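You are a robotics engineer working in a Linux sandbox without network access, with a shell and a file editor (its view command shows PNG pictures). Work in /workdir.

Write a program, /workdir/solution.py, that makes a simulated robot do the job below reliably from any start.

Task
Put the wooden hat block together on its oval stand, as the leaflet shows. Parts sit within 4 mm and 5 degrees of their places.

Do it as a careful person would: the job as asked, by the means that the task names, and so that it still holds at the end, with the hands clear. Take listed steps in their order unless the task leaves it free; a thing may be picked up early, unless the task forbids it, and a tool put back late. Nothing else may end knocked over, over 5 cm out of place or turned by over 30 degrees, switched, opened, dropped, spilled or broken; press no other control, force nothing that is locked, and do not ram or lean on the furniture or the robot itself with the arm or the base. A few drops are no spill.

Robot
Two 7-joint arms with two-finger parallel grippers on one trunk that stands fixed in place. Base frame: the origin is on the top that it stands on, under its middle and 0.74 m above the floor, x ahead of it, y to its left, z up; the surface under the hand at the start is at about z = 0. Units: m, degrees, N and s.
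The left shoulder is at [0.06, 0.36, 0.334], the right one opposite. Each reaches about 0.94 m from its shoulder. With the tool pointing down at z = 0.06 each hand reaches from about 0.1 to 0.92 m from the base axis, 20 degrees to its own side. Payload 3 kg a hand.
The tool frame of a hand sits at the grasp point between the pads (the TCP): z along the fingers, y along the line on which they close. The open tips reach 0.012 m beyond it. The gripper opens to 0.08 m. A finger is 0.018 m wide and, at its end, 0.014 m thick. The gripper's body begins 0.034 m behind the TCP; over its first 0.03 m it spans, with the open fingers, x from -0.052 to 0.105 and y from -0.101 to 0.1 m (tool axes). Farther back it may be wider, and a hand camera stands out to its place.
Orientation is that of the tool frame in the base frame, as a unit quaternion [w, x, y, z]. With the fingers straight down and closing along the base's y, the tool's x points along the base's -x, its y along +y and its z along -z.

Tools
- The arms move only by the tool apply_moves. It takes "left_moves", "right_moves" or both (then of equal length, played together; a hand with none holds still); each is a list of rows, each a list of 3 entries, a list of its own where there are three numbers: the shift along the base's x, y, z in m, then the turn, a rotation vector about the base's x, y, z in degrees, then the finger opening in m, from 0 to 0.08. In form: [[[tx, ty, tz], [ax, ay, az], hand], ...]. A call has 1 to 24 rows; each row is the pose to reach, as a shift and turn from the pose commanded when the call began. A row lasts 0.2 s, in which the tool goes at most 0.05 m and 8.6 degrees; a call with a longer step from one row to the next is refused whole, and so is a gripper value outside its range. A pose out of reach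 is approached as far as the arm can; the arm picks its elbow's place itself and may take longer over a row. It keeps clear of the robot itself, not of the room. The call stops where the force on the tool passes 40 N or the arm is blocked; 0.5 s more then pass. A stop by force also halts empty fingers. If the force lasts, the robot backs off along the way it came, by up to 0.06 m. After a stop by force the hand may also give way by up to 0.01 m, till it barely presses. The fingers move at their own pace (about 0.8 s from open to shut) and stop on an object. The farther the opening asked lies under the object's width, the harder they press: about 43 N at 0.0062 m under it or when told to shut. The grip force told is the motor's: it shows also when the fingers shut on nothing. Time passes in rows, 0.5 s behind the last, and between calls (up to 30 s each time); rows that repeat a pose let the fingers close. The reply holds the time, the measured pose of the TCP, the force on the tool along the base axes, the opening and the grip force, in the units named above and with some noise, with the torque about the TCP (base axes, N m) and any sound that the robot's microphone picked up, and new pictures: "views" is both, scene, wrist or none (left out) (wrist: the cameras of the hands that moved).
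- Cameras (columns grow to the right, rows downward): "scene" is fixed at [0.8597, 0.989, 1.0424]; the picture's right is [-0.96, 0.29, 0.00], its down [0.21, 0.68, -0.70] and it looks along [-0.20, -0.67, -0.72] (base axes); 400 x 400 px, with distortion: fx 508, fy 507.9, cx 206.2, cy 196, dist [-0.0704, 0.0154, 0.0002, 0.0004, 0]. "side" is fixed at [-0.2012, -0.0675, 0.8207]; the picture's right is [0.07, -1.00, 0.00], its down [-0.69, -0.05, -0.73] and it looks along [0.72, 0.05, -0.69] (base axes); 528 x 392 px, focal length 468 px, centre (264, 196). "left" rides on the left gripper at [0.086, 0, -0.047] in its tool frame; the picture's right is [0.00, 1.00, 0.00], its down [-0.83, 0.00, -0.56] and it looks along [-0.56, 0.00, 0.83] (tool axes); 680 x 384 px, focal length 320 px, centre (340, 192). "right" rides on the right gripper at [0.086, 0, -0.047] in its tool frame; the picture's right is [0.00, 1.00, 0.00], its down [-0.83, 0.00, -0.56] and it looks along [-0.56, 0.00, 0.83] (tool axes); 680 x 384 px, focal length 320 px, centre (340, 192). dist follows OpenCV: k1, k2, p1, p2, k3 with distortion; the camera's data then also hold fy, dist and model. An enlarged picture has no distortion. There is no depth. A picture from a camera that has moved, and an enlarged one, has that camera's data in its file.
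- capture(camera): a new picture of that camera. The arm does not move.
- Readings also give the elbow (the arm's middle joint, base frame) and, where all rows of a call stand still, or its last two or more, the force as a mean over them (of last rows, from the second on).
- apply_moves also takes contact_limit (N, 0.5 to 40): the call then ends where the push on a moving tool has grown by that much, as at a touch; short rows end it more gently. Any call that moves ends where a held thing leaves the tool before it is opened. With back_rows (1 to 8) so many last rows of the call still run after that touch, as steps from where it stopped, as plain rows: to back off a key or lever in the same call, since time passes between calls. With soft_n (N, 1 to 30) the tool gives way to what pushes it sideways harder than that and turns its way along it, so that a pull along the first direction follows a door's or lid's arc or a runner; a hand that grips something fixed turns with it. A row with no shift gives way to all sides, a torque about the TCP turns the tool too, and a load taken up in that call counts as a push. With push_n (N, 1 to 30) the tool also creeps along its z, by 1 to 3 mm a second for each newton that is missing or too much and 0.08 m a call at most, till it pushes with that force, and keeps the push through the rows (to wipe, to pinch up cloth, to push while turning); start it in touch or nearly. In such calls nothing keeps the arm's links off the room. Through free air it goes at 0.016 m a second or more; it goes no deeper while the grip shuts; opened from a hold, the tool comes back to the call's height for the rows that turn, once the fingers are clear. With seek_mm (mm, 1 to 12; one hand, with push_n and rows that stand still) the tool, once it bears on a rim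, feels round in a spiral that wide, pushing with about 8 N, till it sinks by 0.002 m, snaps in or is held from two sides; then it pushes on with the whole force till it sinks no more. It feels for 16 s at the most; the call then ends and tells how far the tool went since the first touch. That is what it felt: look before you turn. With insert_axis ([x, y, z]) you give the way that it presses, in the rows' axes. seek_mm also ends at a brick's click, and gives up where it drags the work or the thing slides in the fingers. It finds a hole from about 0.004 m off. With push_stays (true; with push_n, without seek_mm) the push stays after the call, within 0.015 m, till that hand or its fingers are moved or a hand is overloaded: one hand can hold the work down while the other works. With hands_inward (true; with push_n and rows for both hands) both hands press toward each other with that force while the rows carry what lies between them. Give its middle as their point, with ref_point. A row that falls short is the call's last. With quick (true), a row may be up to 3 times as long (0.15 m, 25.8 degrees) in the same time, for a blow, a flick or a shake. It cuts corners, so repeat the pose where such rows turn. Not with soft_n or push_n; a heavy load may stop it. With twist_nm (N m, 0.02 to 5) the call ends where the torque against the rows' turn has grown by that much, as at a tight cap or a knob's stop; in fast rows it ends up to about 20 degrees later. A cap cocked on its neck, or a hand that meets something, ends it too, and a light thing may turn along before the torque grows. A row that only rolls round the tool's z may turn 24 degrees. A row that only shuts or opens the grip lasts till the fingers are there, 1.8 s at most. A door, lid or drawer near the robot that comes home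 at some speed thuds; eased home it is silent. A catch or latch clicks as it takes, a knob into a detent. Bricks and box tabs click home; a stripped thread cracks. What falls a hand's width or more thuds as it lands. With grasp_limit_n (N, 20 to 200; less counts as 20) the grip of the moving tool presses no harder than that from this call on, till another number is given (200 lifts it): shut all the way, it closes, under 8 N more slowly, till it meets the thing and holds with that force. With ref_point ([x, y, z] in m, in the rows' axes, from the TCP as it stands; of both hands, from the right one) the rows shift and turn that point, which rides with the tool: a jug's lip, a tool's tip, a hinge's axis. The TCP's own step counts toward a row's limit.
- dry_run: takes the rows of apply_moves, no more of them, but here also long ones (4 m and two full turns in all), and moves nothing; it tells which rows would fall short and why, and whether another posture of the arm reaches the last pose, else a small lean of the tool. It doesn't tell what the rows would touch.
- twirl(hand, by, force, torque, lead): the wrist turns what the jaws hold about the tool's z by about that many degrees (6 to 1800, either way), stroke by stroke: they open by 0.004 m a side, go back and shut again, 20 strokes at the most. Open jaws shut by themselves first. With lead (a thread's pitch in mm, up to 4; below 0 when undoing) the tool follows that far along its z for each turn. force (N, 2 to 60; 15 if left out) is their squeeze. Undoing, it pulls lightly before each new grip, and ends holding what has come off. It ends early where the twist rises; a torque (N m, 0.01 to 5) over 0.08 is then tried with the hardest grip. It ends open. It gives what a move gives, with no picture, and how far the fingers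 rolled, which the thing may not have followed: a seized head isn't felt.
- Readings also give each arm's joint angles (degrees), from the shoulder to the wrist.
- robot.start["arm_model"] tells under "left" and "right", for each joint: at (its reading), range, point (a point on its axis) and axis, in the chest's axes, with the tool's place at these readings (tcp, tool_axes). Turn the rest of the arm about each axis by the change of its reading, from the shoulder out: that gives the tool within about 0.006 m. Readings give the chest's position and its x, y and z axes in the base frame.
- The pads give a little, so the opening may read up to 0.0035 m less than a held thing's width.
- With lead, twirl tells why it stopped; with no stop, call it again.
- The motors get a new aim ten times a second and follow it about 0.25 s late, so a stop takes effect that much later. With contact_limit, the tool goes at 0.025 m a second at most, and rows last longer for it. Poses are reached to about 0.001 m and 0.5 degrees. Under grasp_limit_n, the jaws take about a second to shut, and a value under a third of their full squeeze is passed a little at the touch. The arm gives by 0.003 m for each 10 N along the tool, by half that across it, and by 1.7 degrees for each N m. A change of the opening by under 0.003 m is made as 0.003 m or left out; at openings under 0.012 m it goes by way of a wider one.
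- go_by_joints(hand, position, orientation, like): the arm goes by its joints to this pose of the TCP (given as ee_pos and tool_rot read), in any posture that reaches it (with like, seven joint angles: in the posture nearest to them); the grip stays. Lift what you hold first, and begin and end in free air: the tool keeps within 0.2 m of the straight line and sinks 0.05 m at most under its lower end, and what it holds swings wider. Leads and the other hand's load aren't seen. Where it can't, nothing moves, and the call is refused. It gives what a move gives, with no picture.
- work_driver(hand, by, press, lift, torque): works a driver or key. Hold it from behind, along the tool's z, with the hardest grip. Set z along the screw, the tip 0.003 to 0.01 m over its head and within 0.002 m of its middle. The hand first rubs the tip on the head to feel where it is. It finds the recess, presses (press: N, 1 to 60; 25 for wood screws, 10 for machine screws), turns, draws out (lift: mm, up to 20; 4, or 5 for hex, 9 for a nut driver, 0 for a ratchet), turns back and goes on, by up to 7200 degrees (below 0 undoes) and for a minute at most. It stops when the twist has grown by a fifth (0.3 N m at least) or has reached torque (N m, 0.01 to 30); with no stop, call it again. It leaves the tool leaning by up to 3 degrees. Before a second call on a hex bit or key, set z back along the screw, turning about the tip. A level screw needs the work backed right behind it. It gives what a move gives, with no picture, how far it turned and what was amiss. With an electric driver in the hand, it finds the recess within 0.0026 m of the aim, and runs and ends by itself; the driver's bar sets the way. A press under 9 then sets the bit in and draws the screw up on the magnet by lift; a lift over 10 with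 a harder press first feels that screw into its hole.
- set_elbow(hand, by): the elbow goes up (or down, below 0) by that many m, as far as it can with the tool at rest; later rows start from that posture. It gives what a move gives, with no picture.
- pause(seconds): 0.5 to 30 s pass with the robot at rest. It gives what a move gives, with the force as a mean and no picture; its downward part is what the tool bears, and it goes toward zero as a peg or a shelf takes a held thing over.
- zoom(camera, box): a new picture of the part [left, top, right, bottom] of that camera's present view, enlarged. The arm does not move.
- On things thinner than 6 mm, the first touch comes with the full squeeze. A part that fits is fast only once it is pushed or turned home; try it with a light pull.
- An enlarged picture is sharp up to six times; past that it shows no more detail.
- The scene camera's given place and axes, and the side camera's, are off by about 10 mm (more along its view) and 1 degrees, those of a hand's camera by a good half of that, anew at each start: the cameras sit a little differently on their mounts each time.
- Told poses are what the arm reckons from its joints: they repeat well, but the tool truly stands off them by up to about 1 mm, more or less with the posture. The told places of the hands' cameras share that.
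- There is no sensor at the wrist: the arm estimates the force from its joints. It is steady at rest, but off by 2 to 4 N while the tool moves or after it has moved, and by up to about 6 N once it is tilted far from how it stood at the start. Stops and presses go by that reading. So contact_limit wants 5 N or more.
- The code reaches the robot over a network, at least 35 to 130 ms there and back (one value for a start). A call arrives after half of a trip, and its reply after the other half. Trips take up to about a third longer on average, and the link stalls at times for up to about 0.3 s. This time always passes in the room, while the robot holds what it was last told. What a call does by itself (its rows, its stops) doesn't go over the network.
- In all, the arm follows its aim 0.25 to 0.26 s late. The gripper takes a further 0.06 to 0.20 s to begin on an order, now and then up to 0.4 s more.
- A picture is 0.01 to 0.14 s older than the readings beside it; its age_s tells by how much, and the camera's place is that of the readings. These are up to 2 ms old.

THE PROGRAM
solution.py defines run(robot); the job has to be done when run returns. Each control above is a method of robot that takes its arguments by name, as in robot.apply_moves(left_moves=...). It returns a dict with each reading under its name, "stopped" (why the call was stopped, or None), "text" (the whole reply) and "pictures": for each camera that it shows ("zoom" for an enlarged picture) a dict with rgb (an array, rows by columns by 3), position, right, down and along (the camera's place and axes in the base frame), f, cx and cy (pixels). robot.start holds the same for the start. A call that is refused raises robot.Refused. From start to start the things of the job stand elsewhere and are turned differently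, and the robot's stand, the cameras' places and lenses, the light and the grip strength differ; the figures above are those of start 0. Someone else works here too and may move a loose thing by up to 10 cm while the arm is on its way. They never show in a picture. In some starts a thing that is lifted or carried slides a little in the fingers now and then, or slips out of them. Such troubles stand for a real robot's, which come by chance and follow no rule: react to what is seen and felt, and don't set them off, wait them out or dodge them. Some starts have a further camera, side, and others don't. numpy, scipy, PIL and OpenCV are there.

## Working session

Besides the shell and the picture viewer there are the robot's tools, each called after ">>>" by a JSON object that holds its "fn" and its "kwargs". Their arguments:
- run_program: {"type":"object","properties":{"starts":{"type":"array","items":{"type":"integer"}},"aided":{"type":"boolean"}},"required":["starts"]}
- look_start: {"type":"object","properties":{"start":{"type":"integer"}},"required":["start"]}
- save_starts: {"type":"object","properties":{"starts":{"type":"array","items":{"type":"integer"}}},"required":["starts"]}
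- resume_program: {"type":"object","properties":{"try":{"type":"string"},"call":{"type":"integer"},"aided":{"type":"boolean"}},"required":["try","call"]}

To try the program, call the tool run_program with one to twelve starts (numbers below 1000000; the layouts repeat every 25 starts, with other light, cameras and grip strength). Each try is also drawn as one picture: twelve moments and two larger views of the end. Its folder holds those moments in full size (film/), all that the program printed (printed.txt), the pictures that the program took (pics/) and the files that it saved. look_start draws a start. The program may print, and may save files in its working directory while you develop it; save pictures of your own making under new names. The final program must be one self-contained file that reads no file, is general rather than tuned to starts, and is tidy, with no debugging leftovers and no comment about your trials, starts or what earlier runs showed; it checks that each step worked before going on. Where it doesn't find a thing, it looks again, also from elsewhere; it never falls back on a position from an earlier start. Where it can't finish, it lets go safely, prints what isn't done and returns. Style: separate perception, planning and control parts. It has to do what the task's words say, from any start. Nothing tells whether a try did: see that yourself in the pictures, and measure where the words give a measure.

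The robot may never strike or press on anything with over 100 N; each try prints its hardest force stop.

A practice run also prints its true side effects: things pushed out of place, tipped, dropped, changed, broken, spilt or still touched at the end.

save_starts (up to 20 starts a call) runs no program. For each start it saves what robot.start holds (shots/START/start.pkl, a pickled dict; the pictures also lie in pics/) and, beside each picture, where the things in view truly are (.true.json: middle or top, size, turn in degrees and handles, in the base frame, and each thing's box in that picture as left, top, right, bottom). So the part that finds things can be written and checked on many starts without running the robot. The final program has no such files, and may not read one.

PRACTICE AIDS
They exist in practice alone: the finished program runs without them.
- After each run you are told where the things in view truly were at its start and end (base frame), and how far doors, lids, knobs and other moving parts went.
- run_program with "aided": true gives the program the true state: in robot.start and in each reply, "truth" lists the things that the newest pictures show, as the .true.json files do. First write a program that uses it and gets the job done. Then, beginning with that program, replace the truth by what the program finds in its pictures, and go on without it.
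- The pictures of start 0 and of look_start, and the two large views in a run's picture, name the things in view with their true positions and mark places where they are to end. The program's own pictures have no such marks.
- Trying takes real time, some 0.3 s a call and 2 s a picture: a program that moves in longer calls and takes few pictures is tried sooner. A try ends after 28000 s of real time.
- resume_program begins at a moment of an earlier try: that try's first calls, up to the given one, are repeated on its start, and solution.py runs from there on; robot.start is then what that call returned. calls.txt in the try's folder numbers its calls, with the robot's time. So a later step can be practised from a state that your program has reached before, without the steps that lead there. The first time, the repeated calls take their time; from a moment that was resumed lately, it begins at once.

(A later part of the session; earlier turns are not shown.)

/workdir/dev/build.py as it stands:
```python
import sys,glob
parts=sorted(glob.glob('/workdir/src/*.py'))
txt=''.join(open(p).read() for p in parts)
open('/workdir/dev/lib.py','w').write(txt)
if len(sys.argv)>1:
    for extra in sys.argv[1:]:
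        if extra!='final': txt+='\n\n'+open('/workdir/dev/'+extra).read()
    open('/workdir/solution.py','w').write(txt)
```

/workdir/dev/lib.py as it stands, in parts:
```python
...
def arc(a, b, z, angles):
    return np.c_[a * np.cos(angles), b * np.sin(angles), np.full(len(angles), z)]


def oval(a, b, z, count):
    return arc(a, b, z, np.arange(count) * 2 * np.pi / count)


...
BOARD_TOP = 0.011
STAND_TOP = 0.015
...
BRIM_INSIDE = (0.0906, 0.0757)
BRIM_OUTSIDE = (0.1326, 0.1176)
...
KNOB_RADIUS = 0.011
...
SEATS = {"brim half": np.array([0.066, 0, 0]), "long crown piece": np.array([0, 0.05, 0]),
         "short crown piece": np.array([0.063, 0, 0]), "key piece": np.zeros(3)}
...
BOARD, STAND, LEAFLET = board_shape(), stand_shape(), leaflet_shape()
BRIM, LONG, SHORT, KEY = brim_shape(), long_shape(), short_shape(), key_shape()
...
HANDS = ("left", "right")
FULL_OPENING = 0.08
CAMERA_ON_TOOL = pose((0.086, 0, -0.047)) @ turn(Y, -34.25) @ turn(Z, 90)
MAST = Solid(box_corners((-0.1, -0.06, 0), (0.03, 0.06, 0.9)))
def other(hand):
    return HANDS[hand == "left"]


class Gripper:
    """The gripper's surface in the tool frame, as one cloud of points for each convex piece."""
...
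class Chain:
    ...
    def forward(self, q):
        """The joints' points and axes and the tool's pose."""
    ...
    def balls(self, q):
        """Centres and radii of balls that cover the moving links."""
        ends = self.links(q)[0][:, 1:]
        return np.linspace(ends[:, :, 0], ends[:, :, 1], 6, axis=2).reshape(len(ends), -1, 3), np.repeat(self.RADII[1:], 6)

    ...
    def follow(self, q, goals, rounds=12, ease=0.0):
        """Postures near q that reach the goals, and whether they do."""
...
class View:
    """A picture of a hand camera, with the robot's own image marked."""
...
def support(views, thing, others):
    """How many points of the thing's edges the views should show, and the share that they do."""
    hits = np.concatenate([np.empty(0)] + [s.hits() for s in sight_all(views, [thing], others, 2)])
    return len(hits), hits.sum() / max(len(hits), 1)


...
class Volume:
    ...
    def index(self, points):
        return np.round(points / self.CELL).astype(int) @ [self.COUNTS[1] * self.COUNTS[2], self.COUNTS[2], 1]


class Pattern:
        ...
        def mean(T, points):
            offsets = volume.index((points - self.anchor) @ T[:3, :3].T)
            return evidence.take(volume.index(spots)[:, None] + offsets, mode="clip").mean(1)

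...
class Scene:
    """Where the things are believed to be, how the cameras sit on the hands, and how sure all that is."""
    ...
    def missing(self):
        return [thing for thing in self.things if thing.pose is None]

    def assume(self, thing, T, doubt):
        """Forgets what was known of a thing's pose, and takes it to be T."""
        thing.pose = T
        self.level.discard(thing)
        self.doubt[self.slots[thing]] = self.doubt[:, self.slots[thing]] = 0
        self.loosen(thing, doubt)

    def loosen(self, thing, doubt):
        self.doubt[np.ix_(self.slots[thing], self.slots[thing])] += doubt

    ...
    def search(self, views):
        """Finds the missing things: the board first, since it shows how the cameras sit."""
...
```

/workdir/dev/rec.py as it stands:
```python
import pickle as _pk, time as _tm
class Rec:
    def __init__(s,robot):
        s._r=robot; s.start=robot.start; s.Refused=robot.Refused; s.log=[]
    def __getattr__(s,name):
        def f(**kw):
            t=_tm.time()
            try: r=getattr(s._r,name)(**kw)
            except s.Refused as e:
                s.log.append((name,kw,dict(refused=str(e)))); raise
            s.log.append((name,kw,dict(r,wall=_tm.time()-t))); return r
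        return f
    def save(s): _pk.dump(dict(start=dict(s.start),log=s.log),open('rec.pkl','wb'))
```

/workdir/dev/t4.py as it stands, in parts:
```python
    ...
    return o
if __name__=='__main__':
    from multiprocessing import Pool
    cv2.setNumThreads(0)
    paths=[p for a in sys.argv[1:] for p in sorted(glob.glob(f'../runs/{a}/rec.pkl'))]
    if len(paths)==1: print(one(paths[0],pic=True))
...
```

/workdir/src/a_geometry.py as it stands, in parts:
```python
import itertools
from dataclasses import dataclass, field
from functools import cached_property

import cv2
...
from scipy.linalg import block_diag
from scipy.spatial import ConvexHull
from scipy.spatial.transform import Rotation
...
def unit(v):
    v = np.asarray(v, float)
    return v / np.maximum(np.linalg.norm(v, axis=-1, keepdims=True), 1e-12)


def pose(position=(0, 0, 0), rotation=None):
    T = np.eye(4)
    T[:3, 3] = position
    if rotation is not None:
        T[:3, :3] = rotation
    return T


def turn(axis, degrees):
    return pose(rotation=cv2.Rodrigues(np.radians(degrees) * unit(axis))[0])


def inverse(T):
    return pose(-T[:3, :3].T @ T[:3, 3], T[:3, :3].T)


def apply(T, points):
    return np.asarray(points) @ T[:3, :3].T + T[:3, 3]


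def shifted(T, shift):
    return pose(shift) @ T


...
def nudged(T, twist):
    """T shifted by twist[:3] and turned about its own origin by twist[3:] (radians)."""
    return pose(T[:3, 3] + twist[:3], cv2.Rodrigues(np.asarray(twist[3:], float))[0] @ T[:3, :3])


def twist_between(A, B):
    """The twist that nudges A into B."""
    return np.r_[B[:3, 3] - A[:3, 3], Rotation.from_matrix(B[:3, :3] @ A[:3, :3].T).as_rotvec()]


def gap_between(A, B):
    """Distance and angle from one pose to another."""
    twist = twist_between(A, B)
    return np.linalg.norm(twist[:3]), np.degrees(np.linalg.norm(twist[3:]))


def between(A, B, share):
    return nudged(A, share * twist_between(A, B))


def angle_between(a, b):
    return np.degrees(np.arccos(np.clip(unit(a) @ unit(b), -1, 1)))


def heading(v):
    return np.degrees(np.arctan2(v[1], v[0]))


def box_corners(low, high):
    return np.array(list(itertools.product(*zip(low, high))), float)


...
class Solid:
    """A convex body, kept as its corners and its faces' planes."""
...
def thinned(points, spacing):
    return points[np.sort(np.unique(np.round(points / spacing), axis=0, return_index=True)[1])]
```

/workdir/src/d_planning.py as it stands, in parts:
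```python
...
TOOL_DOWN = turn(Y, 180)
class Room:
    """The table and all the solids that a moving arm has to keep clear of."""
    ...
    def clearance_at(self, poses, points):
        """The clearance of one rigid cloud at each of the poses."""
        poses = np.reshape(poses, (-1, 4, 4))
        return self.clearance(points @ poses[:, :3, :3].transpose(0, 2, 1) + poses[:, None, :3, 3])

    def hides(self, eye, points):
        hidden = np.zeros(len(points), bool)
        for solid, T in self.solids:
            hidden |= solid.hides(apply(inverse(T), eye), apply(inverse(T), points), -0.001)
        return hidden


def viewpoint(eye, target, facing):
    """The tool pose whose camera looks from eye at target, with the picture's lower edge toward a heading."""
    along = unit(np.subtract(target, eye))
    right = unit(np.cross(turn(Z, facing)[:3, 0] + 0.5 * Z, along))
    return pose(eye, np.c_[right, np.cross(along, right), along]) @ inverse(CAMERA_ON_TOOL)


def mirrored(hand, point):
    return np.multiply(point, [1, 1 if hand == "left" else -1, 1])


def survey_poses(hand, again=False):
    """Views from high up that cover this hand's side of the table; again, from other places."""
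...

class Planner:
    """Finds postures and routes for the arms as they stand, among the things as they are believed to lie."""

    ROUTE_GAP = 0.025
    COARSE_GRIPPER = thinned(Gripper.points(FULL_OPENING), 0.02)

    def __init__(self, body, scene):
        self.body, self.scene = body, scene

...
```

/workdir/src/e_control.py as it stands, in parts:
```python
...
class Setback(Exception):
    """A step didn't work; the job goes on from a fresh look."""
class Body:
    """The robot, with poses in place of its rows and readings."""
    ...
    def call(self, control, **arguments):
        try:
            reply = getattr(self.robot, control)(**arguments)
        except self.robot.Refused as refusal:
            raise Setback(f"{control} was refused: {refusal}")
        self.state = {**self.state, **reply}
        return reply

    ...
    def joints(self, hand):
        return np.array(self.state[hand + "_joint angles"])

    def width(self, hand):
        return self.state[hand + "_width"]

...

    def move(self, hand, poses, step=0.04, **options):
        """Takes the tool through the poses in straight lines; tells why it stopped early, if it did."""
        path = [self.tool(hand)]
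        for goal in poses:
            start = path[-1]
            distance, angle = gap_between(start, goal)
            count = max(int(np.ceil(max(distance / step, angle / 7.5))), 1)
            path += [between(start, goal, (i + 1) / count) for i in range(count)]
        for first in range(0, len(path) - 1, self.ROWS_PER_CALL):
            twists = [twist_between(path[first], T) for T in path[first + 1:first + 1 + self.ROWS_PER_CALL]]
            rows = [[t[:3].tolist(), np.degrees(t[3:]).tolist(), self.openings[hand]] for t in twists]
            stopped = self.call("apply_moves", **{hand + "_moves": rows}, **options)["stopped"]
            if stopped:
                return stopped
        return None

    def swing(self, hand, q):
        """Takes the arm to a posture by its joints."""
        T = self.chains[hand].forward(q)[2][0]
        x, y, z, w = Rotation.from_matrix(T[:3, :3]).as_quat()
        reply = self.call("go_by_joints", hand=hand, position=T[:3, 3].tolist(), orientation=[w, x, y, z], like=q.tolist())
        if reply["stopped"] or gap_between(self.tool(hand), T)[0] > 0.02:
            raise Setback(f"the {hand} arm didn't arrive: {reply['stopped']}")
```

```bash
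cd /workdir; cat > src/d_grasps.py <<'E'


# ======================================================================================
# Planning: how the parts can be held, and where they are to go
# ======================================================================================

@dataclass(eq=False)
class Grasp:
    """The tool's pose in a part's frame, the part's width there, and how much less good than the best it is."""
    pose: np.ndarray
    width: float
    cost: float

    @property
    def entering(self):
        return min(self.width + 0.014, FULL_OPENING)

    @property
    def leaving(self):
        return min(self.width + 0.009, FULL_OPENING)

    @cached_property
    def points(self):
        return Gripper.points(self.entering)


def grasps_on(shape, point, closing, width, leans, give, cost=0.0):
    """Grasps from above that lean about the closing axis, each as deep as it can go; up to give over the point."""
    upright = pose(point, np.c_[np.cross(closing, -Z), closing, -Z])
    fingers, body = np.vstack(Gripper.fingers(FULL_OPENING)), np.vstack(Gripper.BODY)
    for lean, flip in itertools.product(leans, (0, 180)):
        for rise in np.arange(0, give + 1e-4, 0.001):
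            T = shifted(upright @ turn(Y, lean) @ turn(Z, flip), rise * Z)
            if shape.distance(apply(T, body)).min() > 0.0045 and apply(T, fingers)[:, 2].min() > point[2] - 0.0121:
                yield Grasp(T, width, cost + abs(lean) / 30)
                break


def brim_grasps():
    a, b = np.mean([BRIM_INSIDE, BRIM_OUTSIDE], 0)
    for angle in np.radians(np.arange(-60, 61, 10)):
        across = unit([np.cos(angle) / a, np.sin(angle) / b, 0])
        point = arc(a, b, 0.0145, [angle])[0] - SEATS[BRIM.name]
        yield from grasps_on(BRIM, point, across, 0.042, (0, -15, 15), 0.003, cost=angle ** 2)


def long_grasps():
    yield from grasps_on(LONG, (0, 0, 0.074), Y, 0.05, (0, -9, 9, -18, 18), 0.008)


def short_grasps():
    yield from grasps_on(SHORT, (0, 0, 0.074), X, 0.054, (0, -9, 9), 0.007)
    yield from grasps_on(SHORT, (0, 0, 0.074), Y, 0.05, (0, -15, 15), 0.012, cost=0.5)
    for side in (-1, 1):
        yield from grasps_on(SHORT, (0, 0.011 * side, 0.07), X, 0.054, (30 * side, 45 * side, 55 * side), 0.012)
        yield from grasps_on(SHORT, (-0.006 * side, 0, 0.07), Y, 0.05, (30 * side, 45 * side, 55 * side), 0.015)


def key_grasps():
    for yaw in range(0, 180, 30):
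        yield from grasps_on(KEY, (0, 0, 0.1185), turn(Z, yaw)[:3, 0], 2 * KNOB_RADIUS, (0, -15, 15), 0.003)
    for side in (-1, 1):
        yield from grasps_on(KEY, (0, 0.012 * side, 0.075), X, 0.072, (35 * side, 45 * side, 55 * side), 0.02)
        yield from grasps_on(KEY, (-0.018 * side, 0, 0.075), Y, 0.05, (35 * side, 45 * side, 55 * side), 0.02)


GRASPS = {BRIM: list(brim_grasps()), LONG: list(long_grasps()), SHORT: list(short_grasps()), KEY: list(key_grasps())}


@dataclass
class Hold:
    """A part in a hand, with the tool's pose in the part's frame as last seen."""
    hand: str
    part: Estimate
    grasp: np.ndarray
    planned: Grasp


@dataclass(eq=False)
class Goal:
    """A place for a part: a seat in the stand's frame, or else a spot on the board in the base frame."""
    shape: Shape
    pose: np.ndarray
    on_stand: bool = True


class Assembly:
    """The hat block's progress, and the way into each seat."""

    # The steps of a part into its seat, in its own frame. Crown pieces go down with room and are then pushed outward.
    WAYS = {BRIM: [(0.003, 0, 0.039), (0.003, 0, 0.0255), (0.0003, 0, 0.0245), (0, 0, 0)],
            LONG: [(0, -0.009, 0.04), (0, -0.009, 0.0025), (0, 0.001, 0.002), (0, 0.001, 0)],
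            SHORT: [(-0.008, 0, 0.111), (-0.008, 0, 0.0025), (0.001, 0, 0.002), (0.001, 0, 0)],
            KEY: [(0, 0, 0.111), (0, 0, 0)]}
    WAY_DOWN = [(0, 0, 0.015), (0, 0, 0)]
    GUIDES = {BRIM: (), LONG: (BRIM,), SHORT: (LONG,), KEY: (LONG, SHORT)}

    def __init__(self, scene):
        self.scene = scene
        self.seats = {shape: [Goal(shape, turn(Z, yaw) @ pose(SEATS[shape.name] + STAND_TOP * Z)) for yaw in (0, 180)]
                      for shape in self.WAYS}

    def misfit(self, part, seat):
        middle = pose(part.shape.middle)
        return gap_between(part.pose @ middle, self.scene.stand.pose @ seat.pose @ middle)

    def seat_of(self, part):
        if part.pose is not None and self.scene.stand.pose is not None:
            for seat in self.seats[part.shape]:
                distance, angle = self.misfit(part, seat)
                if distance < 0.003 and angle < 3:
                    return seat
        return None

    def loose(self):
        return [part for part in self.scene.parts if not self.seat_of(part)]

    def due(self):
        """The parts that the leaflet's present step still lacks."""
        loose = self.loose()
        return [part for part in loose if part.shape is loose[0].shape]

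    def free_seats(self, shape):
        taken = [self.seat_of(part) for part in self.scene.parts]
        return [seat for seat in self.seats[shape] if seat not in taken]

    def frame(self, shape):
        """The stand's pose, as it is shown by the seated parts that this shape has to fit between."""
        stand = self.scene.stand.pose
        twists = [twist_between(stand, part.pose @ inverse(seat.pose)) for part in self.scene.parts
                  if part.shape in self.GUIDES[shape] and (seat := self.seat_of(part))]
        return nudged(stand, np.mean(twists or [np.zeros(6)], 0) * [1, 1, 0, 0, 0, 1])

    def way(self, goal):
        """The part's poses from just over the goal down into it."""
        if goal.on_stand:
            return np.array([self.frame(goal.shape) @ goal.pose @ pose(step) for step in self.WAYS[goal.shape]])
        return np.array([goal.pose @ pose(step) for step in self.WAY_DOWN])
E
python - <<'E'
p='src/d_planning.py'; s=open(p).read()
s=s[:s.index("class Planner:")]+'''def in_steps(poses, length=0.02, degrees=10.0):
    """The straight lines through the poses, cut into steps; without the first pose."""
    path = []
    for start, goal in zip(poses, poses[1:]):
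        distance, angle = gap_between(start, goal)
        count = max(int(np.ceil(max(distance / length, angle / degrees))), 1)
        path += [between(start, goal, (i + 1) / count) for i in range(count)]
    return path


class Router:
    """Finds postures and routes for the arms as they stand, among the things as they are believed to lie."""

    ROUTE_GAP = 0.025
    COARSE_GRIPPER = thinned(Gripper.points(FULL_OPENING), 0.02)

    def __init__(self, body, scene):
        self.body, self.scene = body, scene
        self.homes = {hand: chain.postures(pose(mirrored(hand, (0.4, 0.52, 0.42))) @ TOOL_DOWN)[0][0]
                      for hand, chain in body.chains.items()}

    def room(self, hand, without=(), other_at_home=False):
        idle = other(hand)
        clouds = self.body.chains[idle].clouds(self.homes[idle], FULL_OPENING) if other_at_home else self.body.clouds(idle)
        return Room([thing for thing in self.scene.found() if thing not in without],
                    [MAST] + [Solid(cloud) for cloud in clouds[:5] + [np.vstack(clouds[5:])]])

    def clearance(self, hand, q, room):
        """The clearance of the whole arm in each posture."""
        chain = self.body.chains[hand]
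        return np.minimum(room.clearance(*chain.balls(q)), room.clearance_at(chain.forward(q)[2], self.COARSE_GRIPPER))

    def route(self, hand, goal):
        """Postures that lead to the goal through free air, or None."""
        chain, start, room = self.body.chains[hand], self.body.joints(hand), self.room(hand)
        ends = chain.forward([start, goal])[2]
        routes = [[goal]]
        for rise in (0.08, 0.2):
            (above_start, above_goal), _ = chain.follow([start, goal], shifted(ends, rise * Z))
            routes += [[above_goal, goal], [above_start, goal], [above_start, above_goal, goal]]
        routes += [[self.homes[hand], goal], [above_start, self.homes[hand], above_goal, goal]]
        needed = min(self.ROUTE_GAP, self.clearance(hand, np.array([start, goal]), room).min() - 0.002)
        lowest = min(*ends[:, 2, 3], 0.3) - 0.02
        for route in routes:
            path = np.vstack([np.linspace(a, b, int(np.abs(b - a).max() / 4) + 2) for a, b in zip([start] + route, route)])
            if chain.forward(path)[2][:, 2, 3].min() > lowest and self.clearance(hand, path, room).min() > needed:
                return route
        return None

    def watching(self, hand, points):
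        """Postures, the best first, in which this hand's camera sees the points crosswise to the other one's."""
        chain, target = self.body.chains[hand], points.mean(0)
        eyes = np.array([target + distance * (turn(Z, bearing) @ turn(Y, -rise))[:3, 0]
                         for distance in (0.36, 0.46) for rise in (35, 48) for bearing in range(0, 360, 15)])
        q, reached = chain.postures([viewpoint(eye, target, heading(target - eye)) for eye in eyes])
        clouds, room = self.body.clouds(other(hand)), self.room(hand)
        sinking = Room([], [Solid(np.vstack([cloud + 0.07 * Z, cloud - 0.12 * Z])) for cloud in clouds])
        usable = reached & (chain.strain(q) < 0.7)
        usable &= np.minimum(self.clearance(hand, q, room), self.clearance(hand, q, sinking)) > 0.035
        screens = Room([self.scene.leaflet] if self.scene.leaflet.pose is not None else [], map(Solid, clouds))
        other_view = unit(self.body.tool(other(hand))[:3, 0] * [1, 1, 0])
        costs = [abs(unit((eye - target) * [1, 1, 0]) @ other_view) + 3 * screens.hides(eye, points).mean()
                 + 2 * np.linalg.norm(eye - target) + eye[2] for eye in eyes[usable]]
        return q[usable][np.argsort(costs + 0.5 * chain.strain(q[usable]))]


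@dataclass
class Transfer:
    hand: str
    part: Estimate
    grasp: Grasp
    goal: Goal
    posture: np.ndarray = None


class Planner:
    """Chooses which part goes where, in which hand and by which grasp."""

    BACK_OFF = np.array([pose(-distance * Z) for distance in (0, 0.008, 0.02, 0.04, 0.06)])
    HOVER_HEIGHT = 0.21
    CARRY_GAP = 0.018

    def __init__(self, router, assembly):
        self.router, self.assembly, self.scene, self.chains = router, assembly, router.scene, router.body.chains
        self.grudges = Counter()

    @classmethod
    def approach(cls, tool):
        """The tool high over a grasp, then in line with it."""
        ready = tool @ cls.BACK_OFF[-1]
        return shifted(ready, max(cls.HOVER_HEIGHT - ready[2, 3], 0.02) * Z), ready

    def crowding(self, room, tool, grasp, way=()):
        """From zero for a gripper with room on its way to or from a grasp, to infinite where it would hit."""
        gaps = room.clearance_at(tool @ self.BACK_OFF, grasp.points)
        if gaps.min() < 0.0012 or room.clearance_at(in_steps([*way, tool, *self.approach(tool)[::-1]], 0.03), grasp.points).min() < 0.0012:
            return np.inf
        return 4 * np.mean(np.clip(1 - gaps / 0.012, 0, 1) ** 2)

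    def is_free(self, goal, part, without=()):
        loose = [thing for thing in self.assembly.loose() if thing.pose is not None and thing not in (part, *without)]
        poses = shifted(self.assembly.way(goal), 0.004 * Z)
        return Room(loose).clearance_at(poses, part.shape.skin).min() > 0.003

    def spots(self, part):
        """Places on the board with the most room round them, where the part could stand for a while."""
        if self.scene.board.pose is None:
            return []
        room = np.vstack([apply(thing.pose, thing.shape.skin) for thing in self.scene.found()
                          if thing not in (part, self.scene.board)])
        half = BOARD.high[:2] - np.linalg.norm(part.shape.corners[:, :2], axis=1).max() - 0.008
        grid = itertools.product(*(np.linspace(-h, h, int(2 * h / 0.035) + 1) for h in half))
        points = apply(self.scene.board.pose, [(x, y, BOARD_TOP) for x, y in grid])
        space = np.minimum(cKDTree(room[:, :2]).query(points[:, :2])[0], 0.3 - half[1])
        merits, chosen = space - 0.1 * np.linalg.norm(points - part.pose[:3, 3], axis=1), []
        while len(chosen) < 6 and merits.max() > -1:
            chosen.append(points[merits.argmax()])
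            merits[np.linalg.norm(points - chosen[-1], axis=1) < 0.07] = -1
        return [Goal(part.shape, pose(point) @ turn(Z, yaw), on_stand=False) for point in chosen for yaw in range(0, 360, 30)
                if self._stands_clear(part, pose(point) @ turn(Z, yaw), room)]

    @staticmethod
    def _stands_clear(part, T, room):
        near = room[np.linalg.norm((room - T[:3, 3])[:, :2], axis=1) < 0.2] * [1, 1, 0] + (T[2, 3] + 0.005) * Z
        return not len(near) or part.shape.distance(apply(inverse(T), near)).min() > 0.025

    def carry(self, hand, q, start, hold, goal, room):
        """The lowest clear path that takes a part from the tool's start to above the goal, and its strain."""
        chain, shape, to_part = self.chains[hand], hold.part.shape, inverse(hold.grasp)
        way = self.assembly.way(goal) @ hold.grasp
        load = np.vstack([apply(to_part, shape.skin), thinned(Gripper.points(hold.planned.width), 0.015)])
        lowest = [apply(T @ to_part, shape.corners)[:, 2].min() for T in (start, way[0])]
        first = max(lowest[0] + 0.02, lowest[1] + 0.012) if lowest[0] < 0.06 else max(lowest[0], lowest[1] + 0.012)
        best = None
        for long_way in (False, True):
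            for height in np.r_[first + np.arange(0, 0.12, 0.015), 0.24, 0.3]:
                up, over = shifted(start, (height - lowest[0]) * Z), shifted(way[0], (height - lowest[1]) * Z)
                twist = twist_between(up, over)
                if long_way:
                    twist[3:] *= 1 - 2 * np.pi / max(np.linalg.norm(twist[3:]), 1e-3)
                path = [nudged(up, share * twist) for share in (0, 1 / 3, 2 / 3, 1)]
                if np.linalg.norm(twist[3:]) > 4.8:
                    break
                if room.clearance_at([up] + in_steps(path, 0.025, 12), load).min() > self.CARRY_GAP:
                    strain = self.strain_along(chain, q, [start] + path + list(way), room)
                    best = min(best or (np.inf, None), (strain + 0.3 * long_way, path), key=lambda option: option[0])
                    break
            if best and best[0] < 0.3:
                break
        return best or (np.inf, None)

    @staticmethod
    def strain_along(chain, q, poses, room):
        """The worst strain of an arm that follows the poses; infinite where it can't, or would hit something."""
        postures = []
        for T in in_steps(poses, 0.06, 20):
            (q,), (reached,) = chain.follow(q, T, rounds=3)
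            if not reached:
                return np.inf
            postures.append(q)
        strain = chain.strain(np.array(postures)).max()
        return strain if strain < 0.85 and room.clearance(*chain.balls(postures)).min() > 0.008 else np.inf

    def _reach_costs(self, hand, tools):
        q, reached = self.chains[hand].postures(tools)
        strain = self.chains[hand].strain(q)
        return np.where(reached & (strain < 0.85), 2 * strain ** 2, np.inf)

    def _options(self, part, goals, without):
        """Transfers of the part whose two ends can be reached, each with the least that it will cost."""
        room = Room([thing for thing in self.scene.found() if thing not in (part, *without)])
        picks = {grasp: part.pose @ grasp.pose for grasp in GRASPS[part.shape]}
        costs = {grasp: grasp.cost + self.crowding(room, T, grasp) for grasp, T in picks.items() if T[2, 2] < -0.5}
        grasps = [grasp for grasp, cost in costs.items() if cost < np.inf]
        goals = [goal for goal in goals if self.is_free(goal, part, without)]
        if not grasps or not goals:
            return
        ends = [self.assembly.way(goal)[-1] for goal in goals]
        for hand in HANDS:
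            at_pick = self._reach_costs(hand, [picks[grasp] for grasp in grasps])
            for grasp, pick_cost in zip(grasps, at_pick):
                if pick_cost == np.inf:
                    continue
                for goal, end, place_cost in zip(goals, ends, self._reach_costs(hand, np.array(ends) @ grasp.pose)):
                    distance, angle = gap_between(part.pose, end)
                    cost = costs[grasp] + pick_cost + place_cost + distance + angle / 400 + self.grudges[hand, grasp]
                    if cost < np.inf:
                        yield cost, Transfer(hand, part, grasp, goal)

    def _checked_cost(self, transfer, room, limit):
        """What a transfer costs beyond its two ends' reach; infinite if it can't be done for less than the limit."""
        hand, part, grasp = transfer.hand, transfer.part, transfer.grasp
        way, pick = self.assembly.way(transfer.goal) @ grasp.pose, part.pose @ grasp.pose
        cost = self.crowding(room, way[-1], grasp, way[:-1])
        if cost >= limit:
            return np.inf
        chain, (hover, ready) = self.chains[hand], self.approach(pick)
        transfer.posture = chain.postures(hover)[0][0]
        cost += self.strain_along(chain, transfer.posture, [hover, ready, pick], room) ** 2
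        if cost >= limit:
            return np.inf
        at_pick = chain.follow(transfer.posture, pick)[0][0]
        return cost + self.carry(hand, at_pick, pick, Hold(hand, part, grasp.pose, grasp), transfer.goal, room)[0] ** 2

    def best_transfer(self, parts, goals_of, without=()):
        options = sorted((option for part in parts for option in self._options(part, goals_of(part), without)),
                         key=lambda option: option[0])
        rooms = {(hand, part): self.router.room(hand, (part, *without), other_at_home=True) for hand in HANDS for part in parts}
        least, best = np.inf, None
        for cost, transfer in options[:200]:
            if cost + 0.3 >= least:
                break
            cost += self._checked_cost(transfer, rooms[transfer.hand, transfer.part], least - cost)
            if cost < least:
                least, best = cost, transfer
        return best

    def seats(self, part):
        return self.assembly.free_seats(part.shape)

    def next_transfer(self):
        """A due part into its seat; else a part out of the way; else a due part to where it can be held better."""
        due = [part for part in self.assembly.due() if part.pose is not None]
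        if transfer := self.best_transfer(due, self.seats):
            return transfer
        others = [part for part in self.assembly.loose() if part.pose is not None and part not in due]
        for blocker in others + due:
            rest = [part for part in due if part is not blocker]
            if self.best_transfer(rest, self.seats, (blocker,)) and (transfer := self.best_transfer([blocker], self.spots)):
                return transfer
        for part in due + sorted(others, key=lambda part: min(gap_between(part.pose, p.pose)[0] for p in due)):
            if transfer := self.best_transfer([part], self.spots):
                return transfer
        return None

    def delivery(self, hold, goals):
        """The first of the goals that the part can be taken to as it is held, with the path there."""
        body, room = self.router.body, self.router.room(hold.hand, (hold.part,))
        held = Grasp(hold.grasp, hold.planned.width - 0.005, 0.0)
        for goal in goals:
            way = self.assembly.way(goal) @ hold.grasp
            if self.is_free(goal, hold.part) and self.has_room(room, way, held):
                _, path = self.carry(hold.hand, body.joints(hold.hand), body.tool(hold.hand), hold, goal, room)
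                if _ < np.inf:
                    return goal, path
        return None, None

    @staticmethod
    def has_room(room, way, grasp):
        return room.clearance_at(in_steps(way), grasp.points).min() > -0.001
'''
open(p,'w').write(s)
p='src/a_geometry.py'; s=open(p).read()
s=s.replace("import itertools\nfrom dataclasses import dataclass, field\n","import itertools\nfrom collections import Counter\nfrom dataclasses import dataclass\n").replace("import ConvexHull","import ConvexHull, cKDTree")
open(p,'w').write(s)

p='src/e_control.py'; s=open(p).read()
old=s[s.index("    def move(self"):s.index("    def swing(")]
new='''    def move(self, hand, poses, step=0.03, **options):
        """Takes the tool through the poses in straight lines; tells why it stopped early, if it did."""
        path = [self.tool(hand)] + in_steps([self.tool(hand), *poses], step, 250 * step)
        for first in range(0, len(path) - 1, self.ROWS_PER_CALL):
            twists = [twist_between(path[first], T) for T in path[first + 1:first + 1 + self.ROWS_PER_CALL]]
            rows = [[t[:3].tolist(), np.degrees(t[3:]).tolist(), self.openings[hand]] for t in twists]
            stopped = self.call("apply_moves", **{hand + "_moves": rows}, **options)["stopped"]
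            if stopped:
                return stopped
        return None

    def set_opening(self, hand, opening):
        self.openings[hand] = opening
        self.call("apply_moves", **{hand + "_moves": [[[0, 0, 0], [0, 0, 0], opening]] * 3})

    def picture(self, hand, of=None):
        """A new picture of the hand's camera; enlarged to show the given points, if there are any."""
        if of is None:
            return self.call("capture", camera=hand)["pictures"][hand]
        lens = self.robot.start["pictures"][hand]
        size, local = np.array(lens["rgb"].shape[1::-1]), apply(inverse(self.tool(hand) @ CAMERA_ON_TOOL), of)
        pixels = local[:, :2] / local[:, 2:] * lens["f"] + [lens["cx"], lens["cy"]]
        box = np.clip([pixels.min(0) - 8, pixels.max(0) + 8], 0, size)
        return self.call("zoom", camera=hand, box=np.int32(box).ravel().tolist())["pictures"]["zoom"]

'''
s=s.replace(old,new)
open(p,'w').write(s)
E
cat > src/f_job.py <<'E'


# ======================================================================================
# Control: the job
# ======================================================================================

class Stuck(Exception):
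    """There is no way to go on."""


class Job:
    """Fetches and seats one part after the other, and looks after every step."""

    MAX_ROUNDS = 30
    TOUCH = 9.0
    # Where else a part is tried, in its own frame, when it lands on something instead of going in.
    FEELERS = [(0, 0), (0, 0), (0, 0.0007), (0, -0.0007), (0.001, 0.0014), (-0.001, -0.0014), (0.0015, 0), (-0.0015, 0)]

    def __init__(self, robot):
        self.body, self.scene = Body(robot), Scene()
        self.assembly, self.router = Assembly(self.scene), Router(self.body, self.scene)
        self.planner = Planner(self.router, self.assembly)
        self.hold = self.goal = None

    def work(self):
        for _ in range(self.MAX_ROUNDS):
            try:
                if self.scene.missing():
                    self.survey()
                if not self.hold and not self.assembly.loose():
                    self.inspect()
                    if not self.assembly.loose():
                        return
                    continue
                if not self.hold:
                    self.fetch()
                self.deliver()
            except Setback as setback:
                print(f"Setback: {setback}")
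                self.withdraw()
        raise Stuck("too many setbacks")

    # Moving

    def travel(self, hand, q):
        """Takes an empty hand to a posture; tells whether there was a route."""
        if np.abs(q - self.body.joints(hand)).max() < 5:
            return True
        route = self.router.route(hand, q)
        for posture in route or []:
            self.body.swing(hand, posture)
        return route is not None

    def send_home(self, hand):
        if not self.travel(hand, self.router.homes[hand]):
            raise Setback(f"the {hand} arm has no route home")

    def move(self, hand, poses, **options):
        """Moves a hand, and the belief about what it holds; tells why it stopped early, if it did."""
        stopped = self.body.move(hand, poses, **options)
        if self.hold and self.hold.hand == hand:
            part = self.hold.part
            part.pose = self.body.tool(hand) @ inverse(self.hold.grasp)
            if self.body.width(hand) < self.hold.planned.width - 0.012:
                part.pose = self.hold = None
                raise Setback(f"the {part.shape.name} slipped out of the fingers")
        return stopped

    def move_freely(self, hand, poses, **options):
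        if stopped := self.move(hand, poses, **options):
            raise Setback(f"the {hand} hand met something: {stopped}")

    def withdraw(self):
        """Takes each hand that is down among the things straight up."""
        for hand in HANDS:
            tool, holds = self.body.tool(hand), self.hold and self.hold.hand == hand
            try:
                if holds:
                    self.move(hand, [shifted(tool, 0.02 * Z)])
                elif tool[2, 3] < Planner.HOVER_HEIGHT:
                    self.move(hand, Planner.approach(tool)[::-1])
            except Setback as setback:
                print(f"Setback: {setback}")

    # Looking

    def view(self, hand, of=None):
        picture = self.body.picture(hand, of)
        return View(picture, self.scene.mounts[hand], self.body.clouds("left") + self.body.clouds("right"))

    def track(self, views):
        """Updates the scene from the views, along with how the held part sits in the fingers."""
        found, hold = self.scene.found(), self.hold
        if hold:
            self.scene.assume(hold.part, hold.part.pose, Scene.IN_HAND)
        self.scene.track(views, hold)
        if hold and hold.part.pose is None:
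            hold.part.pose = self.body.tool(hold.hand) @ inverse(hold.grasp)
        elif hold:
            hold.grasp = inverse(hold.part.pose) @ self.body.tool(hold.hand)
        self.settle()
        return [thing for thing in found if thing.pose is None]

    def look(self, views):
        if gone := self.track(views):
            raise Setback(f"the {gone[0].shape.name} is no longer where it was")

    def settle(self):
        """The stand and the seated parts stand flat, which makes their places surer."""
        stand = self.scene.stand
        if stand.pose is not None and stand not in self.scene.level:
            if abs(stand.pose[2, 3] - BOARD_TOP) < 0.003 and angle_between(stand.pose[:3, 2], Z) < 1.5:
                self.scene.settle(stand, BOARD_TOP)

    def tour(self, hand, again):
        postures, reached = self.body.chains[hand].postures(survey_poses(hand, again))
        views = [self.view(hand) for q in postures[reached] if self.travel(hand, q)]
        self.send_home(hand)
        return views

    def survey(self):
        """Searches for the missing things from high up, and again from other places if any isn't found."""
        hands = [other(self.hold.hand)] if self.hold else HANDS
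        for hand in hands:
            self.send_home(hand)
        views = []
        for again in (False, True):
            views += [view for hand in hands for view in self.tour(hand, again)]
            if self.scene.found():
                self.track(views)
            self.scene.search(views)
            self.settle()
            if not self.scene.missing():
                return
        needed = [self.scene.stand] + ([] if self.hold else self.assembly.due()[:1])
        if self.scene.stand.pose is None or not self.hold and all(part.pose is None for part in self.assembly.due()):
            raise Stuck("can't find the " + ", ".join(thing.shape.name for thing in self.scene.missing()))

    def inspect(self):
        """Looks the finished block over from both sides."""
        views = []
        for hand in HANDS:
            self.send_home(hand)
        for hand in HANDS:
            points = self.block_points()
            if self.watch(hand, points):
                views.append(self.view(hand, points))
            self.send_home(hand)
        self.look(views)

    def block_points(self):
        return apply(self.scene.stand.pose, np.vstack([oval(0.135, 0.12, 0.02, 16), oval(0.08, 0.06, 0.13, 12)]))

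    def watch(self, hand, points):
        return any(self.travel(hand, q) for q in self.router.watching(hand, points)[:6])

    # Fetching

    def fetch(self):
        transfer = self.planner.next_transfer()
        if transfer is None:
            raise Stuck(f"there is no way to take hold of the {self.assembly.due()[0].shape.name}")
        hand, part, grasp = transfer.hand, transfer.part, transfer.grasp
        self.send_home(other(hand))
        self.planner.grudges[hand, grasp] += 0.5
        if not self.travel(hand, transfer.posture):
            raise Setback(f"the {hand} arm has no route to the {part.shape.name}")
        self.body.openings[hand] = grasp.entering
        planned = part.pose
        for stage in (1, 0):
            self.look([self.view(hand)])
            distance, angle = gap_between(planned, part.pose)
            pick, room = part.pose @ grasp.pose, self.router.room(hand, (part,))
            if distance > 0.01 or angle > 8 or not self.planner.has_room(room, [Planner.approach(pick)[0], pick], grasp):
                raise Setback(f"things round the {part.shape.name} have moved")
            self.move_freely(hand, [Planner.approach(pick)[1], pick][:2 - stage], contact_limit=self.TOUCH + 3)
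        self.body.set_opening(hand, 0.0)
        if not -0.007 < self.body.width(hand) - grasp.width < 0.003:
            self.body.set_opening(hand, grasp.entering)
            self.scene.loosen(part, Scene.ANYHOW)
            raise Setback(f"the fingers didn't close well on the {part.shape.name}")
        self.planner.grudges[hand, grasp] -= 0.5
        self.hold, self.goal = Hold(hand, part, grasp.pose, grasp), transfer.goal
        self.move_freely(hand, [shifted(self.body.tool(hand), 0.012 * Z)], step=0.006)
        self.look([self.view(hand)])

    # Delivering

    def deliver(self):
        hand, part = self.hold.hand, self.hold.part
        self.send_home(other(hand))
        seats = self.planner.seats(part) if self.goal.on_stand else []
        goal, path = self.planner.delivery(self.hold, [self.goal] + seats)
        if goal is None:
            goal, path = self.planner.delivery(self.hold, self.planner.spots(part))
        if goal is None:
            raise Stuck(f"there is no place for the {part.shape.name}")
        self.goal = goal
        self.move_freely(hand, path, step=0.025)
        points = np.vstack([apply(T, box_corners(part.shape.low, part.shape.high)) for T in (part.pose, self.assembly.way(goal)[-1])])
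        points = np.vstack([points, self.block_points()]) if goal.on_stand else points
        watched = self.watch(other(hand), points)

        def look():
            self.look([self.view(hand)] + ([self.view(other(hand), points)] if watched else []))

        self.lower(goal, look)
        self.release()
        self.scene.loosen(part, Scene.IN_HAND)
        look()
        if goal.on_stand and not self.assembly.seat_of(part):
            raise Setback(f"the {part.shape.name} isn't in its seat")
        if goal.on_stand:
            self.scene.settle(part, self.scene.stand.pose[2, 3] + STAND_TOP)

    def bring(self, T, touch):
        """Takes the held part to a pose, or till it touches something; tells how far above that it then is."""
        self.move(self.hold.hand, [T @ self.hold.grasp], contact_limit=touch)
        return self.hold.part.pose[2, 3] - T[2, 3]

    def align(self, goal, look):
        """Brings the held part over its goal, till a look shows that it is there."""
        for attempt in range(5):
            look()
            hover = self.assembly.way(goal)[0]
            distance, angle = gap_between(self.hold.part.pose, hover)
            if attempt and distance < 0.002 and angle < 1:
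                return
            level = shifted(hover, max(self.hold.part.pose[2, 3] - hover[2, 3], 0) * Z)
            self.move_freely(self.hold.hand, [level @ self.hold.grasp, hover @ self.hold.grasp], contact_limit=self.TOUCH + 3)
        raise Setback(f"the {self.hold.part.shape.name} won't stay over its place")

    def lower(self, goal, look):
        """Sets the held part down in its goal; where it lands on something, lifts it and tries again."""
        for x, y in self.FEELERS:
            self.align(goal, look)
            hover, *steps, end = self.assembly.way(goal) @ pose((x, y, 0))
            self.bring(hover, self.TOUCH + 3)
            if all(self.bring(T, self.TOUCH) < 0.004 for T in steps) and self.bring(shifted(end, -0.002 * Z), self.TOUCH) < 0.005:
                return
            part = self.hold.part
            self.move(self.hold.hand, [shifted(self.body.tool(self.hold.hand), (hover[2, 3] - part.pose[2, 3]) * Z)], step=0.01)
        self.goal = None
        raise Setback(f"the {self.hold.part.shape.name} won't go in")

    def release(self):
        hold, self.hold = self.hold, None
        self.body.set_opening(hold.hand, hold.planned.leaving)
        self.move_freely(hold.hand, Planner.approach(self.body.tool(hold.hand))[::-1], step=0.015)


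def run(robot):
    job = Job(robot)
    try:
        job.work()
        print("The hat block is put together.")
    except Stuck as reason:
        print(f"Not done: {reason}")
E
cat > dev/log.py <<'E'
import traceback as _tb
_L=open('log.txt','w')
def _log(*a): print(*a,file=_L,flush=True)
def _wrap(cls,name,after):
    f=getattr(cls,name)
    def g(self,*a,**k):
        t=_tm.time(); r=f(self,*a,**k); after(self,r,_tm.time()-t,*a,**k); return r
    setattr(cls,name,g)
def _n(th): return th.shape.name[:2]
def _call(self,r,t,control,**k):
    if control=='apply_moves':
        h='left' if 'left_moves' in k else 'right'; row=k[h+'_moves'][-1]
        _log(f"#{len(self.robot.log)} t{r['time_s']:.0f} {h[0]} {len(k[h+'_moves'])}r d{np.round(np.array(row[0])*1e3,1).tolist()} a{np.round(row[1],1).tolist()} o{row[2]*1e3:.0f} cl{k.get('contact_limit')} -> {np.round(np.array(r[h+'_ee_pos'])*1e3,1).tolist()} F{r[h+'_wrist_force']} w{r[h+'_width']*1e3:.1f} {('STOP '+r['stopped'][:70]) if r['stopped'] else ''} {r.get('sound') or ''}")
    elif control=='go_by_joints': _log(f"#{len(self.robot.log)} swing {k['hand'][0]} {np.round(k['position'],2).tolist()}")
_wrap(Body,'call',_call)
_tr=Scene.track
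def _track(self,views,held=None):
    t=_tm.time(); before={th:th.pose for th in self.found()}; _tr(self,views,held); o=f'  track {len(views)}v {_tm.time()-t:.1f}s '
    for th,T in before.items():
        if th.pose is None: o+=f'{_n(th)} LOST|'; continue
        c,s=support(views,th,self.found()); d,a=gap_between(T,th.pose)
        if c>15: o+=f"{'*' if held and held.part is th else ''}{_n(th)} {c} {s*100:.0f}% {d*1e3:.1f} {a:.1f}|"
    _log(o); _JOB[0].body.robot.notes.append((len(_JOB[0].body.robot.log),len(views),[th.pose for th in self.things],[m.pose for m in self.mounts.values()],[v.error.pose for v in views]))
Scene.track=_track
_wrap(Scene,'search',lambda s,r,t,v:_log(f'search {len(v)}v {t:.0f}s missing',[_n(x) for x in s.missing()]))
def _nt(s,r,t):
    _log(f'PLAN {t:.1f}s',r and f"{r.hand} {_n(r.part)} at {r.part.pose[:3,3].round(3).tolist()} grasp {r.grasp.pose[:3,3].round(3).tolist()} lean {angle_between(r.grasp.pose[:3,2],-Z):.0f} seat {r.goal.on_stand} {s.assembly.way(r.goal)[-1][:3,3].round(3).tolist()} q {r.posture.round().tolist()}")
_wrap(Planner,'next_transfer',_nt)
_wrap(Job,'withdraw',lambda s,r,t:_log('WITHDRAWN'))
def _dl(s,r,t):
    o='SEATED '
    for p in s.scene.parts:
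        if (seat:=s.assembly.seat_of(p)):
            tw=twist_between(np.eye(4),inverse(s.scene.stand.pose@seat.pose)@p.pose); o+=f'{_n(p)} {tw[0]*1e3:.1f} {tw[1]*1e3:.1f} {np.degrees(tw[5]):.1f}|'
    _log(o)
_wrap(Job,'deliver',_dl); _wrap(Job,'inspect',_dl)
_JOB=[]
_wrap(Job,'__init__',lambda s,r,t,robot:_JOB.append(s))
_run=run; _print=print
def print(*a,**k):
    _print(*a,**k)
    if 'file' not in k: _log('PRINT',*a)
def run(robot):
    robot=Rec(robot); robot.notes=[]; t=_tm.time()
    try: _run(robot)
    except Exception: print(_tb.format_exc()[-900:])
    _log(f'wall {_tm.time()-t:.0f}s calls {len(robot.log)}'); robot.save()
E
sed -i "s/dict(start=dict(s.start),log=s.log)/dict(start=dict(s.start),log=s.log,notes=s.__dict__.get('notes'))/" dev/rec.py
export OMP_NUM_THREADS=1 OPENBLAS_NUM_THREADS=1; python dev/build.py rec.py log.py; cd dev; cat > t8.py <<'E'
from tools import *
import sys
# offline: plan the whole job on a surveyed scene
def one(path):
    D,shots=load(path); sc=Scene()
    class R: start=D['start']
    body=Body(R)
    cache=path.replace('rec.pkl','scene.pkl')
    try: poses=pickle.load(open(cache,'rb'))
    except Exception:
        for n in (8,16):
            sc.search([View(x['pic'],sc.mounts[x['cam']],x['clouds']) for x in shots[:n]])
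            if not sc.missing(): break
        poses=[t.pose for t in sc.things]; pickle.dump(poses,open(cache,'wb'))
    for t,T in zip(sc.things,poses): t.pose=T
    sc.settle(sc.stand,BOARD_TOP)
    A=Assembly(sc); pl=Planner(Router(body,sc),A); o=path[-16:-8]+' '
    for i in range(11):
        if not A.loose(): break
        t=time.time(); tr=pl.next_transfer()
        if tr is None: o+=f'NONE {time.time()-t:.0f}s'; break
        g=tr.grasp
        o+=f"{tr.hand[0].upper()}{tr.part.shape.name[:2]}{'' if tr.goal.on_stand else ' PARK'} l{angle_between(g.pose[:3,2],-Z):.0f} y{g.pose[1,3]*1e3:.0f} {time.time()-t:.0f}s|"
        tr.part.pose=sc.stand.pose@tr.goal.pose if tr.goal.on_stand else tr.goal.pose
    return o
if __name__=='__main__':
    from multiprocessing import Pool
    cv2.setNumThreads(0)
    paths=[p for a in sys.argv[1:] for p in sorted(glob.glob(f'../runs/{a}/rec.pkl'))]
    with Pool(2) as p:
        for o in p.imap(one,paths): print(o,flush=True)
E
python - <<'E'
import time; t=time.time()
from tools import *
print(time.time()-t)
for sh,G in GRASPS.items():
    print(sh.name,len(G),sorted({(round(angle_between(g.pose[:3,2],-Z)),round(g.width*1e3),round(g.pose[2,3]*1e3)) for g in G}))
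E
python t8.py '011_start*' '012_start*'
```

```text
0.597536563873291
brim half 78 [(0, 42, 14), (15, 42, 16)]
long crown piece 10 [(0, 50, 75), (9, 50, 76), (9, 50, 77), (18, 50, 80), (18, 50, 81), (18, 50, 82)]
short crown piece 19 [(0, 50, 74), (0, 50, 75), (0, 54, 75), (9, 54, 76), (9, 54, 77), (15, 50, 76), (15, 50, 77), (15, 50, 79), (30, 50, 73), (30, 50, 82), (45, 50, 74), (55, 50, 75)]
key piece 36 [(0, 22, 118), (15, 22, 120)]
1_start0 Rbr l0 y0 3s|Rbr l0 y0 1s|Rlo l0 y0 0s|Rlo l0 y0 0s|Lsh l0 y0 1s|Lsh l0 y0 0s|NONE 0s
1_start1 Rbr l0 y0 3s|Rbr l0 y0 1s|Rlo l0 y0 0s|Rsh PARK l0 y0 1s|Rsh PARK l0 y0 10s|Rsh PARK l0 y0 10s|Rsh PARK l0 y0 10s|Rsh PARK l0 y0 10s|Rsh PARK l0 y0 11s|Rsh PARK l0 y0 10s|Rsh PARK l0 y0 11s|
_start10 Rbr l0 y0 3s|Rbr l0 y-74 2s|Llo l0 y0 0s|Rlo l0 y0 0s|Lsh l0 y0 0s|Lsh l0 y0 0s|Lke l0 y0 1s|
_start11 Lbr l0 y0 3s|Rbr l0 y33 1s|Llo l0 y0 0s|Rlo l0 y0 0s|Lsh l0 y0 0s|Lsh l0 y0 0s|Lke l0 y0 0s|
1_start2 Lbr l0 y0 3s|Rbr l0 y-33 1s|Rlo l0 y0 0s|Llo l0 y0 0s|Lsh l0 y0 0s|Lsh l0 y0 0s|Lke l0 y0 1s|
1_start3 Rbr l0 y0 3s|Rbr l0 y17 2s|Rlo l0 y0 0s|Rlo l0 y0 0s|Lsh l0 y0 1s|Lsh l0 y0 0s|Lke l0 y0 1s|
1_start4 Rbr l0 y-17 3s|Rbr l0 y33 1s|Rlo l0 y0 0s|Llo l9 y0 0s|Lsh l0 y0 1s|Lsh l0 y0 0s|Lke l0 y0 1s|
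1_start5 Rbr l0 y0 3s|Rbr l15 y17 2s|Rlo l0 y0 0s|Llo l0 y0 0s|Lsh l0 y0 0s|Lsh l0 y0 1s|Lke l0 y0 1s|
1_start6 Lbr l0 y0 3s|Lbr l15 y-74 5s|Llo l0 y0 0s|Lsh PARK l0 y0 7s|Lsh PARK l0 y0 7s|Lsh PARK l0 y0 7s|Lsh PARK l0 y0 7s|Lsh PARK l0 y0 6s|Lsh PARK l0 y0 6s|Lsh PARK l0 y0 6s|Lsh PARK l0 y0 6s|
1_start7 Lbr l0 y0 4s|Rbr l0 y33 1s|Llo l0 y0 0s|Rlo l9 y0 0s|Lsh l0 y0 0s|Lsh l0 y0 0s|Lke l0 y0 1s|
1_start8 Lbr l0 y0 4s|Rbr l0 y17 2s|Llo l0 y0 0s|Lke PARK l0 y0 1s|Lke PARK l0 y0 1s|Lke PARK l0 y0 1s|Lke PARK l0 y0 1s|Lke PARK l0 y0 1s|Lke PARK l0 y0 1s|Lke PARK l0 y0 1s|Lke PARK l0 y0 1s|
1_start9 Lbr l0 y0 3s|Rbr l15 y-17 2s|Rlo l0 y0 0s|Llo l0 y0 0s|Lsh l0 y0 0s|Lsh l0 y0 0s|NONE 0s
_start12 Lbr l0 y0 3s|Rbr l0 y48 1s|Llo l0 y0 0s|Llo l18 y0 0s|Lsh l0 y0 0s|Lsh l0 y0 0s|Lke l0 y0 1s|
_start13 Rbr l0 y0 3s|Rbr l0 y-33 2s|Rlo l0 y0 0s|Llo l18 y0 0s|Lsh l0 y0 1s|Lsh l0 y0 0s|Lke l0 y0 1s|
_start15 Lbr l0 y0 3s|Rbr l0 y33 1s|Rlo l0 y0 0s|Rlo l18 y0 0s|Rsh l0 y0 1s|Rsh l0 y0 0s|Rke l15 y0 2s|
_start16 Lbr l0 y0 3s|Rbr l0 y33 2s|Llo l0 y0 1s|Llo l18 y0 1s|Lsh l0 y0 1s|Lsh l0 y0 0s|NONE 0s
_start17 Rbr l0 y0 3s|Rbr l0 y0 2s|Llo l0 y0 1s|Rlo l9 y0 0s|Lsh l0 y0 1s|Lsh l0 y0 0s|Lke l0 y0 1s|
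_start19 Lbr l0 y0 3s|Rbr l0 y33 2s|Rlo l0 y0 0s|Llo l0 y0 0s|Lsh l0 y0 0s|Lsh l0 y0 0s|NONE 0s
_start21 Rbr l0 y0 2s|Rbr l0 y33 1s|Llo l0 y0 0s|Rlo l18 y0 0s|Lsh l0 y0 1s|Lsh l0 y0 0s|NONE 0s
_start22 Rbr l0 y0 3s|Rbr l0 y62 2s|Llo l0 y0 0s|Rlo l0 y0 0s|Lsh l0 y0 0s|Lsh l0 y0 0s|Lke l0 y0 1s|
_start23 Rbr l0 y0 3s|Rbr l0 y33 1s|Llo l0 y0 0s|Llo l18 y0 0s|Lsh l0 y0 0s|Lsh l9 y0 0s|Lke l0 y0 0s|
_start26 Rbr l0 y0 3s|Rbr l0 y0 1s|Rlo l0 y0 0s|Rsh PARK l0 y0 1s|Rsh PARK l0 y0 9s|Rsh PARK l0 y0 10s|Rsh PARK l0 y0 10s|Rsh PARK l0 y0 11s|Rsh PARK l0 y0 11s|Rsh PARK l0 y0 11s|Rsh PARK l0 y0 10s|
```

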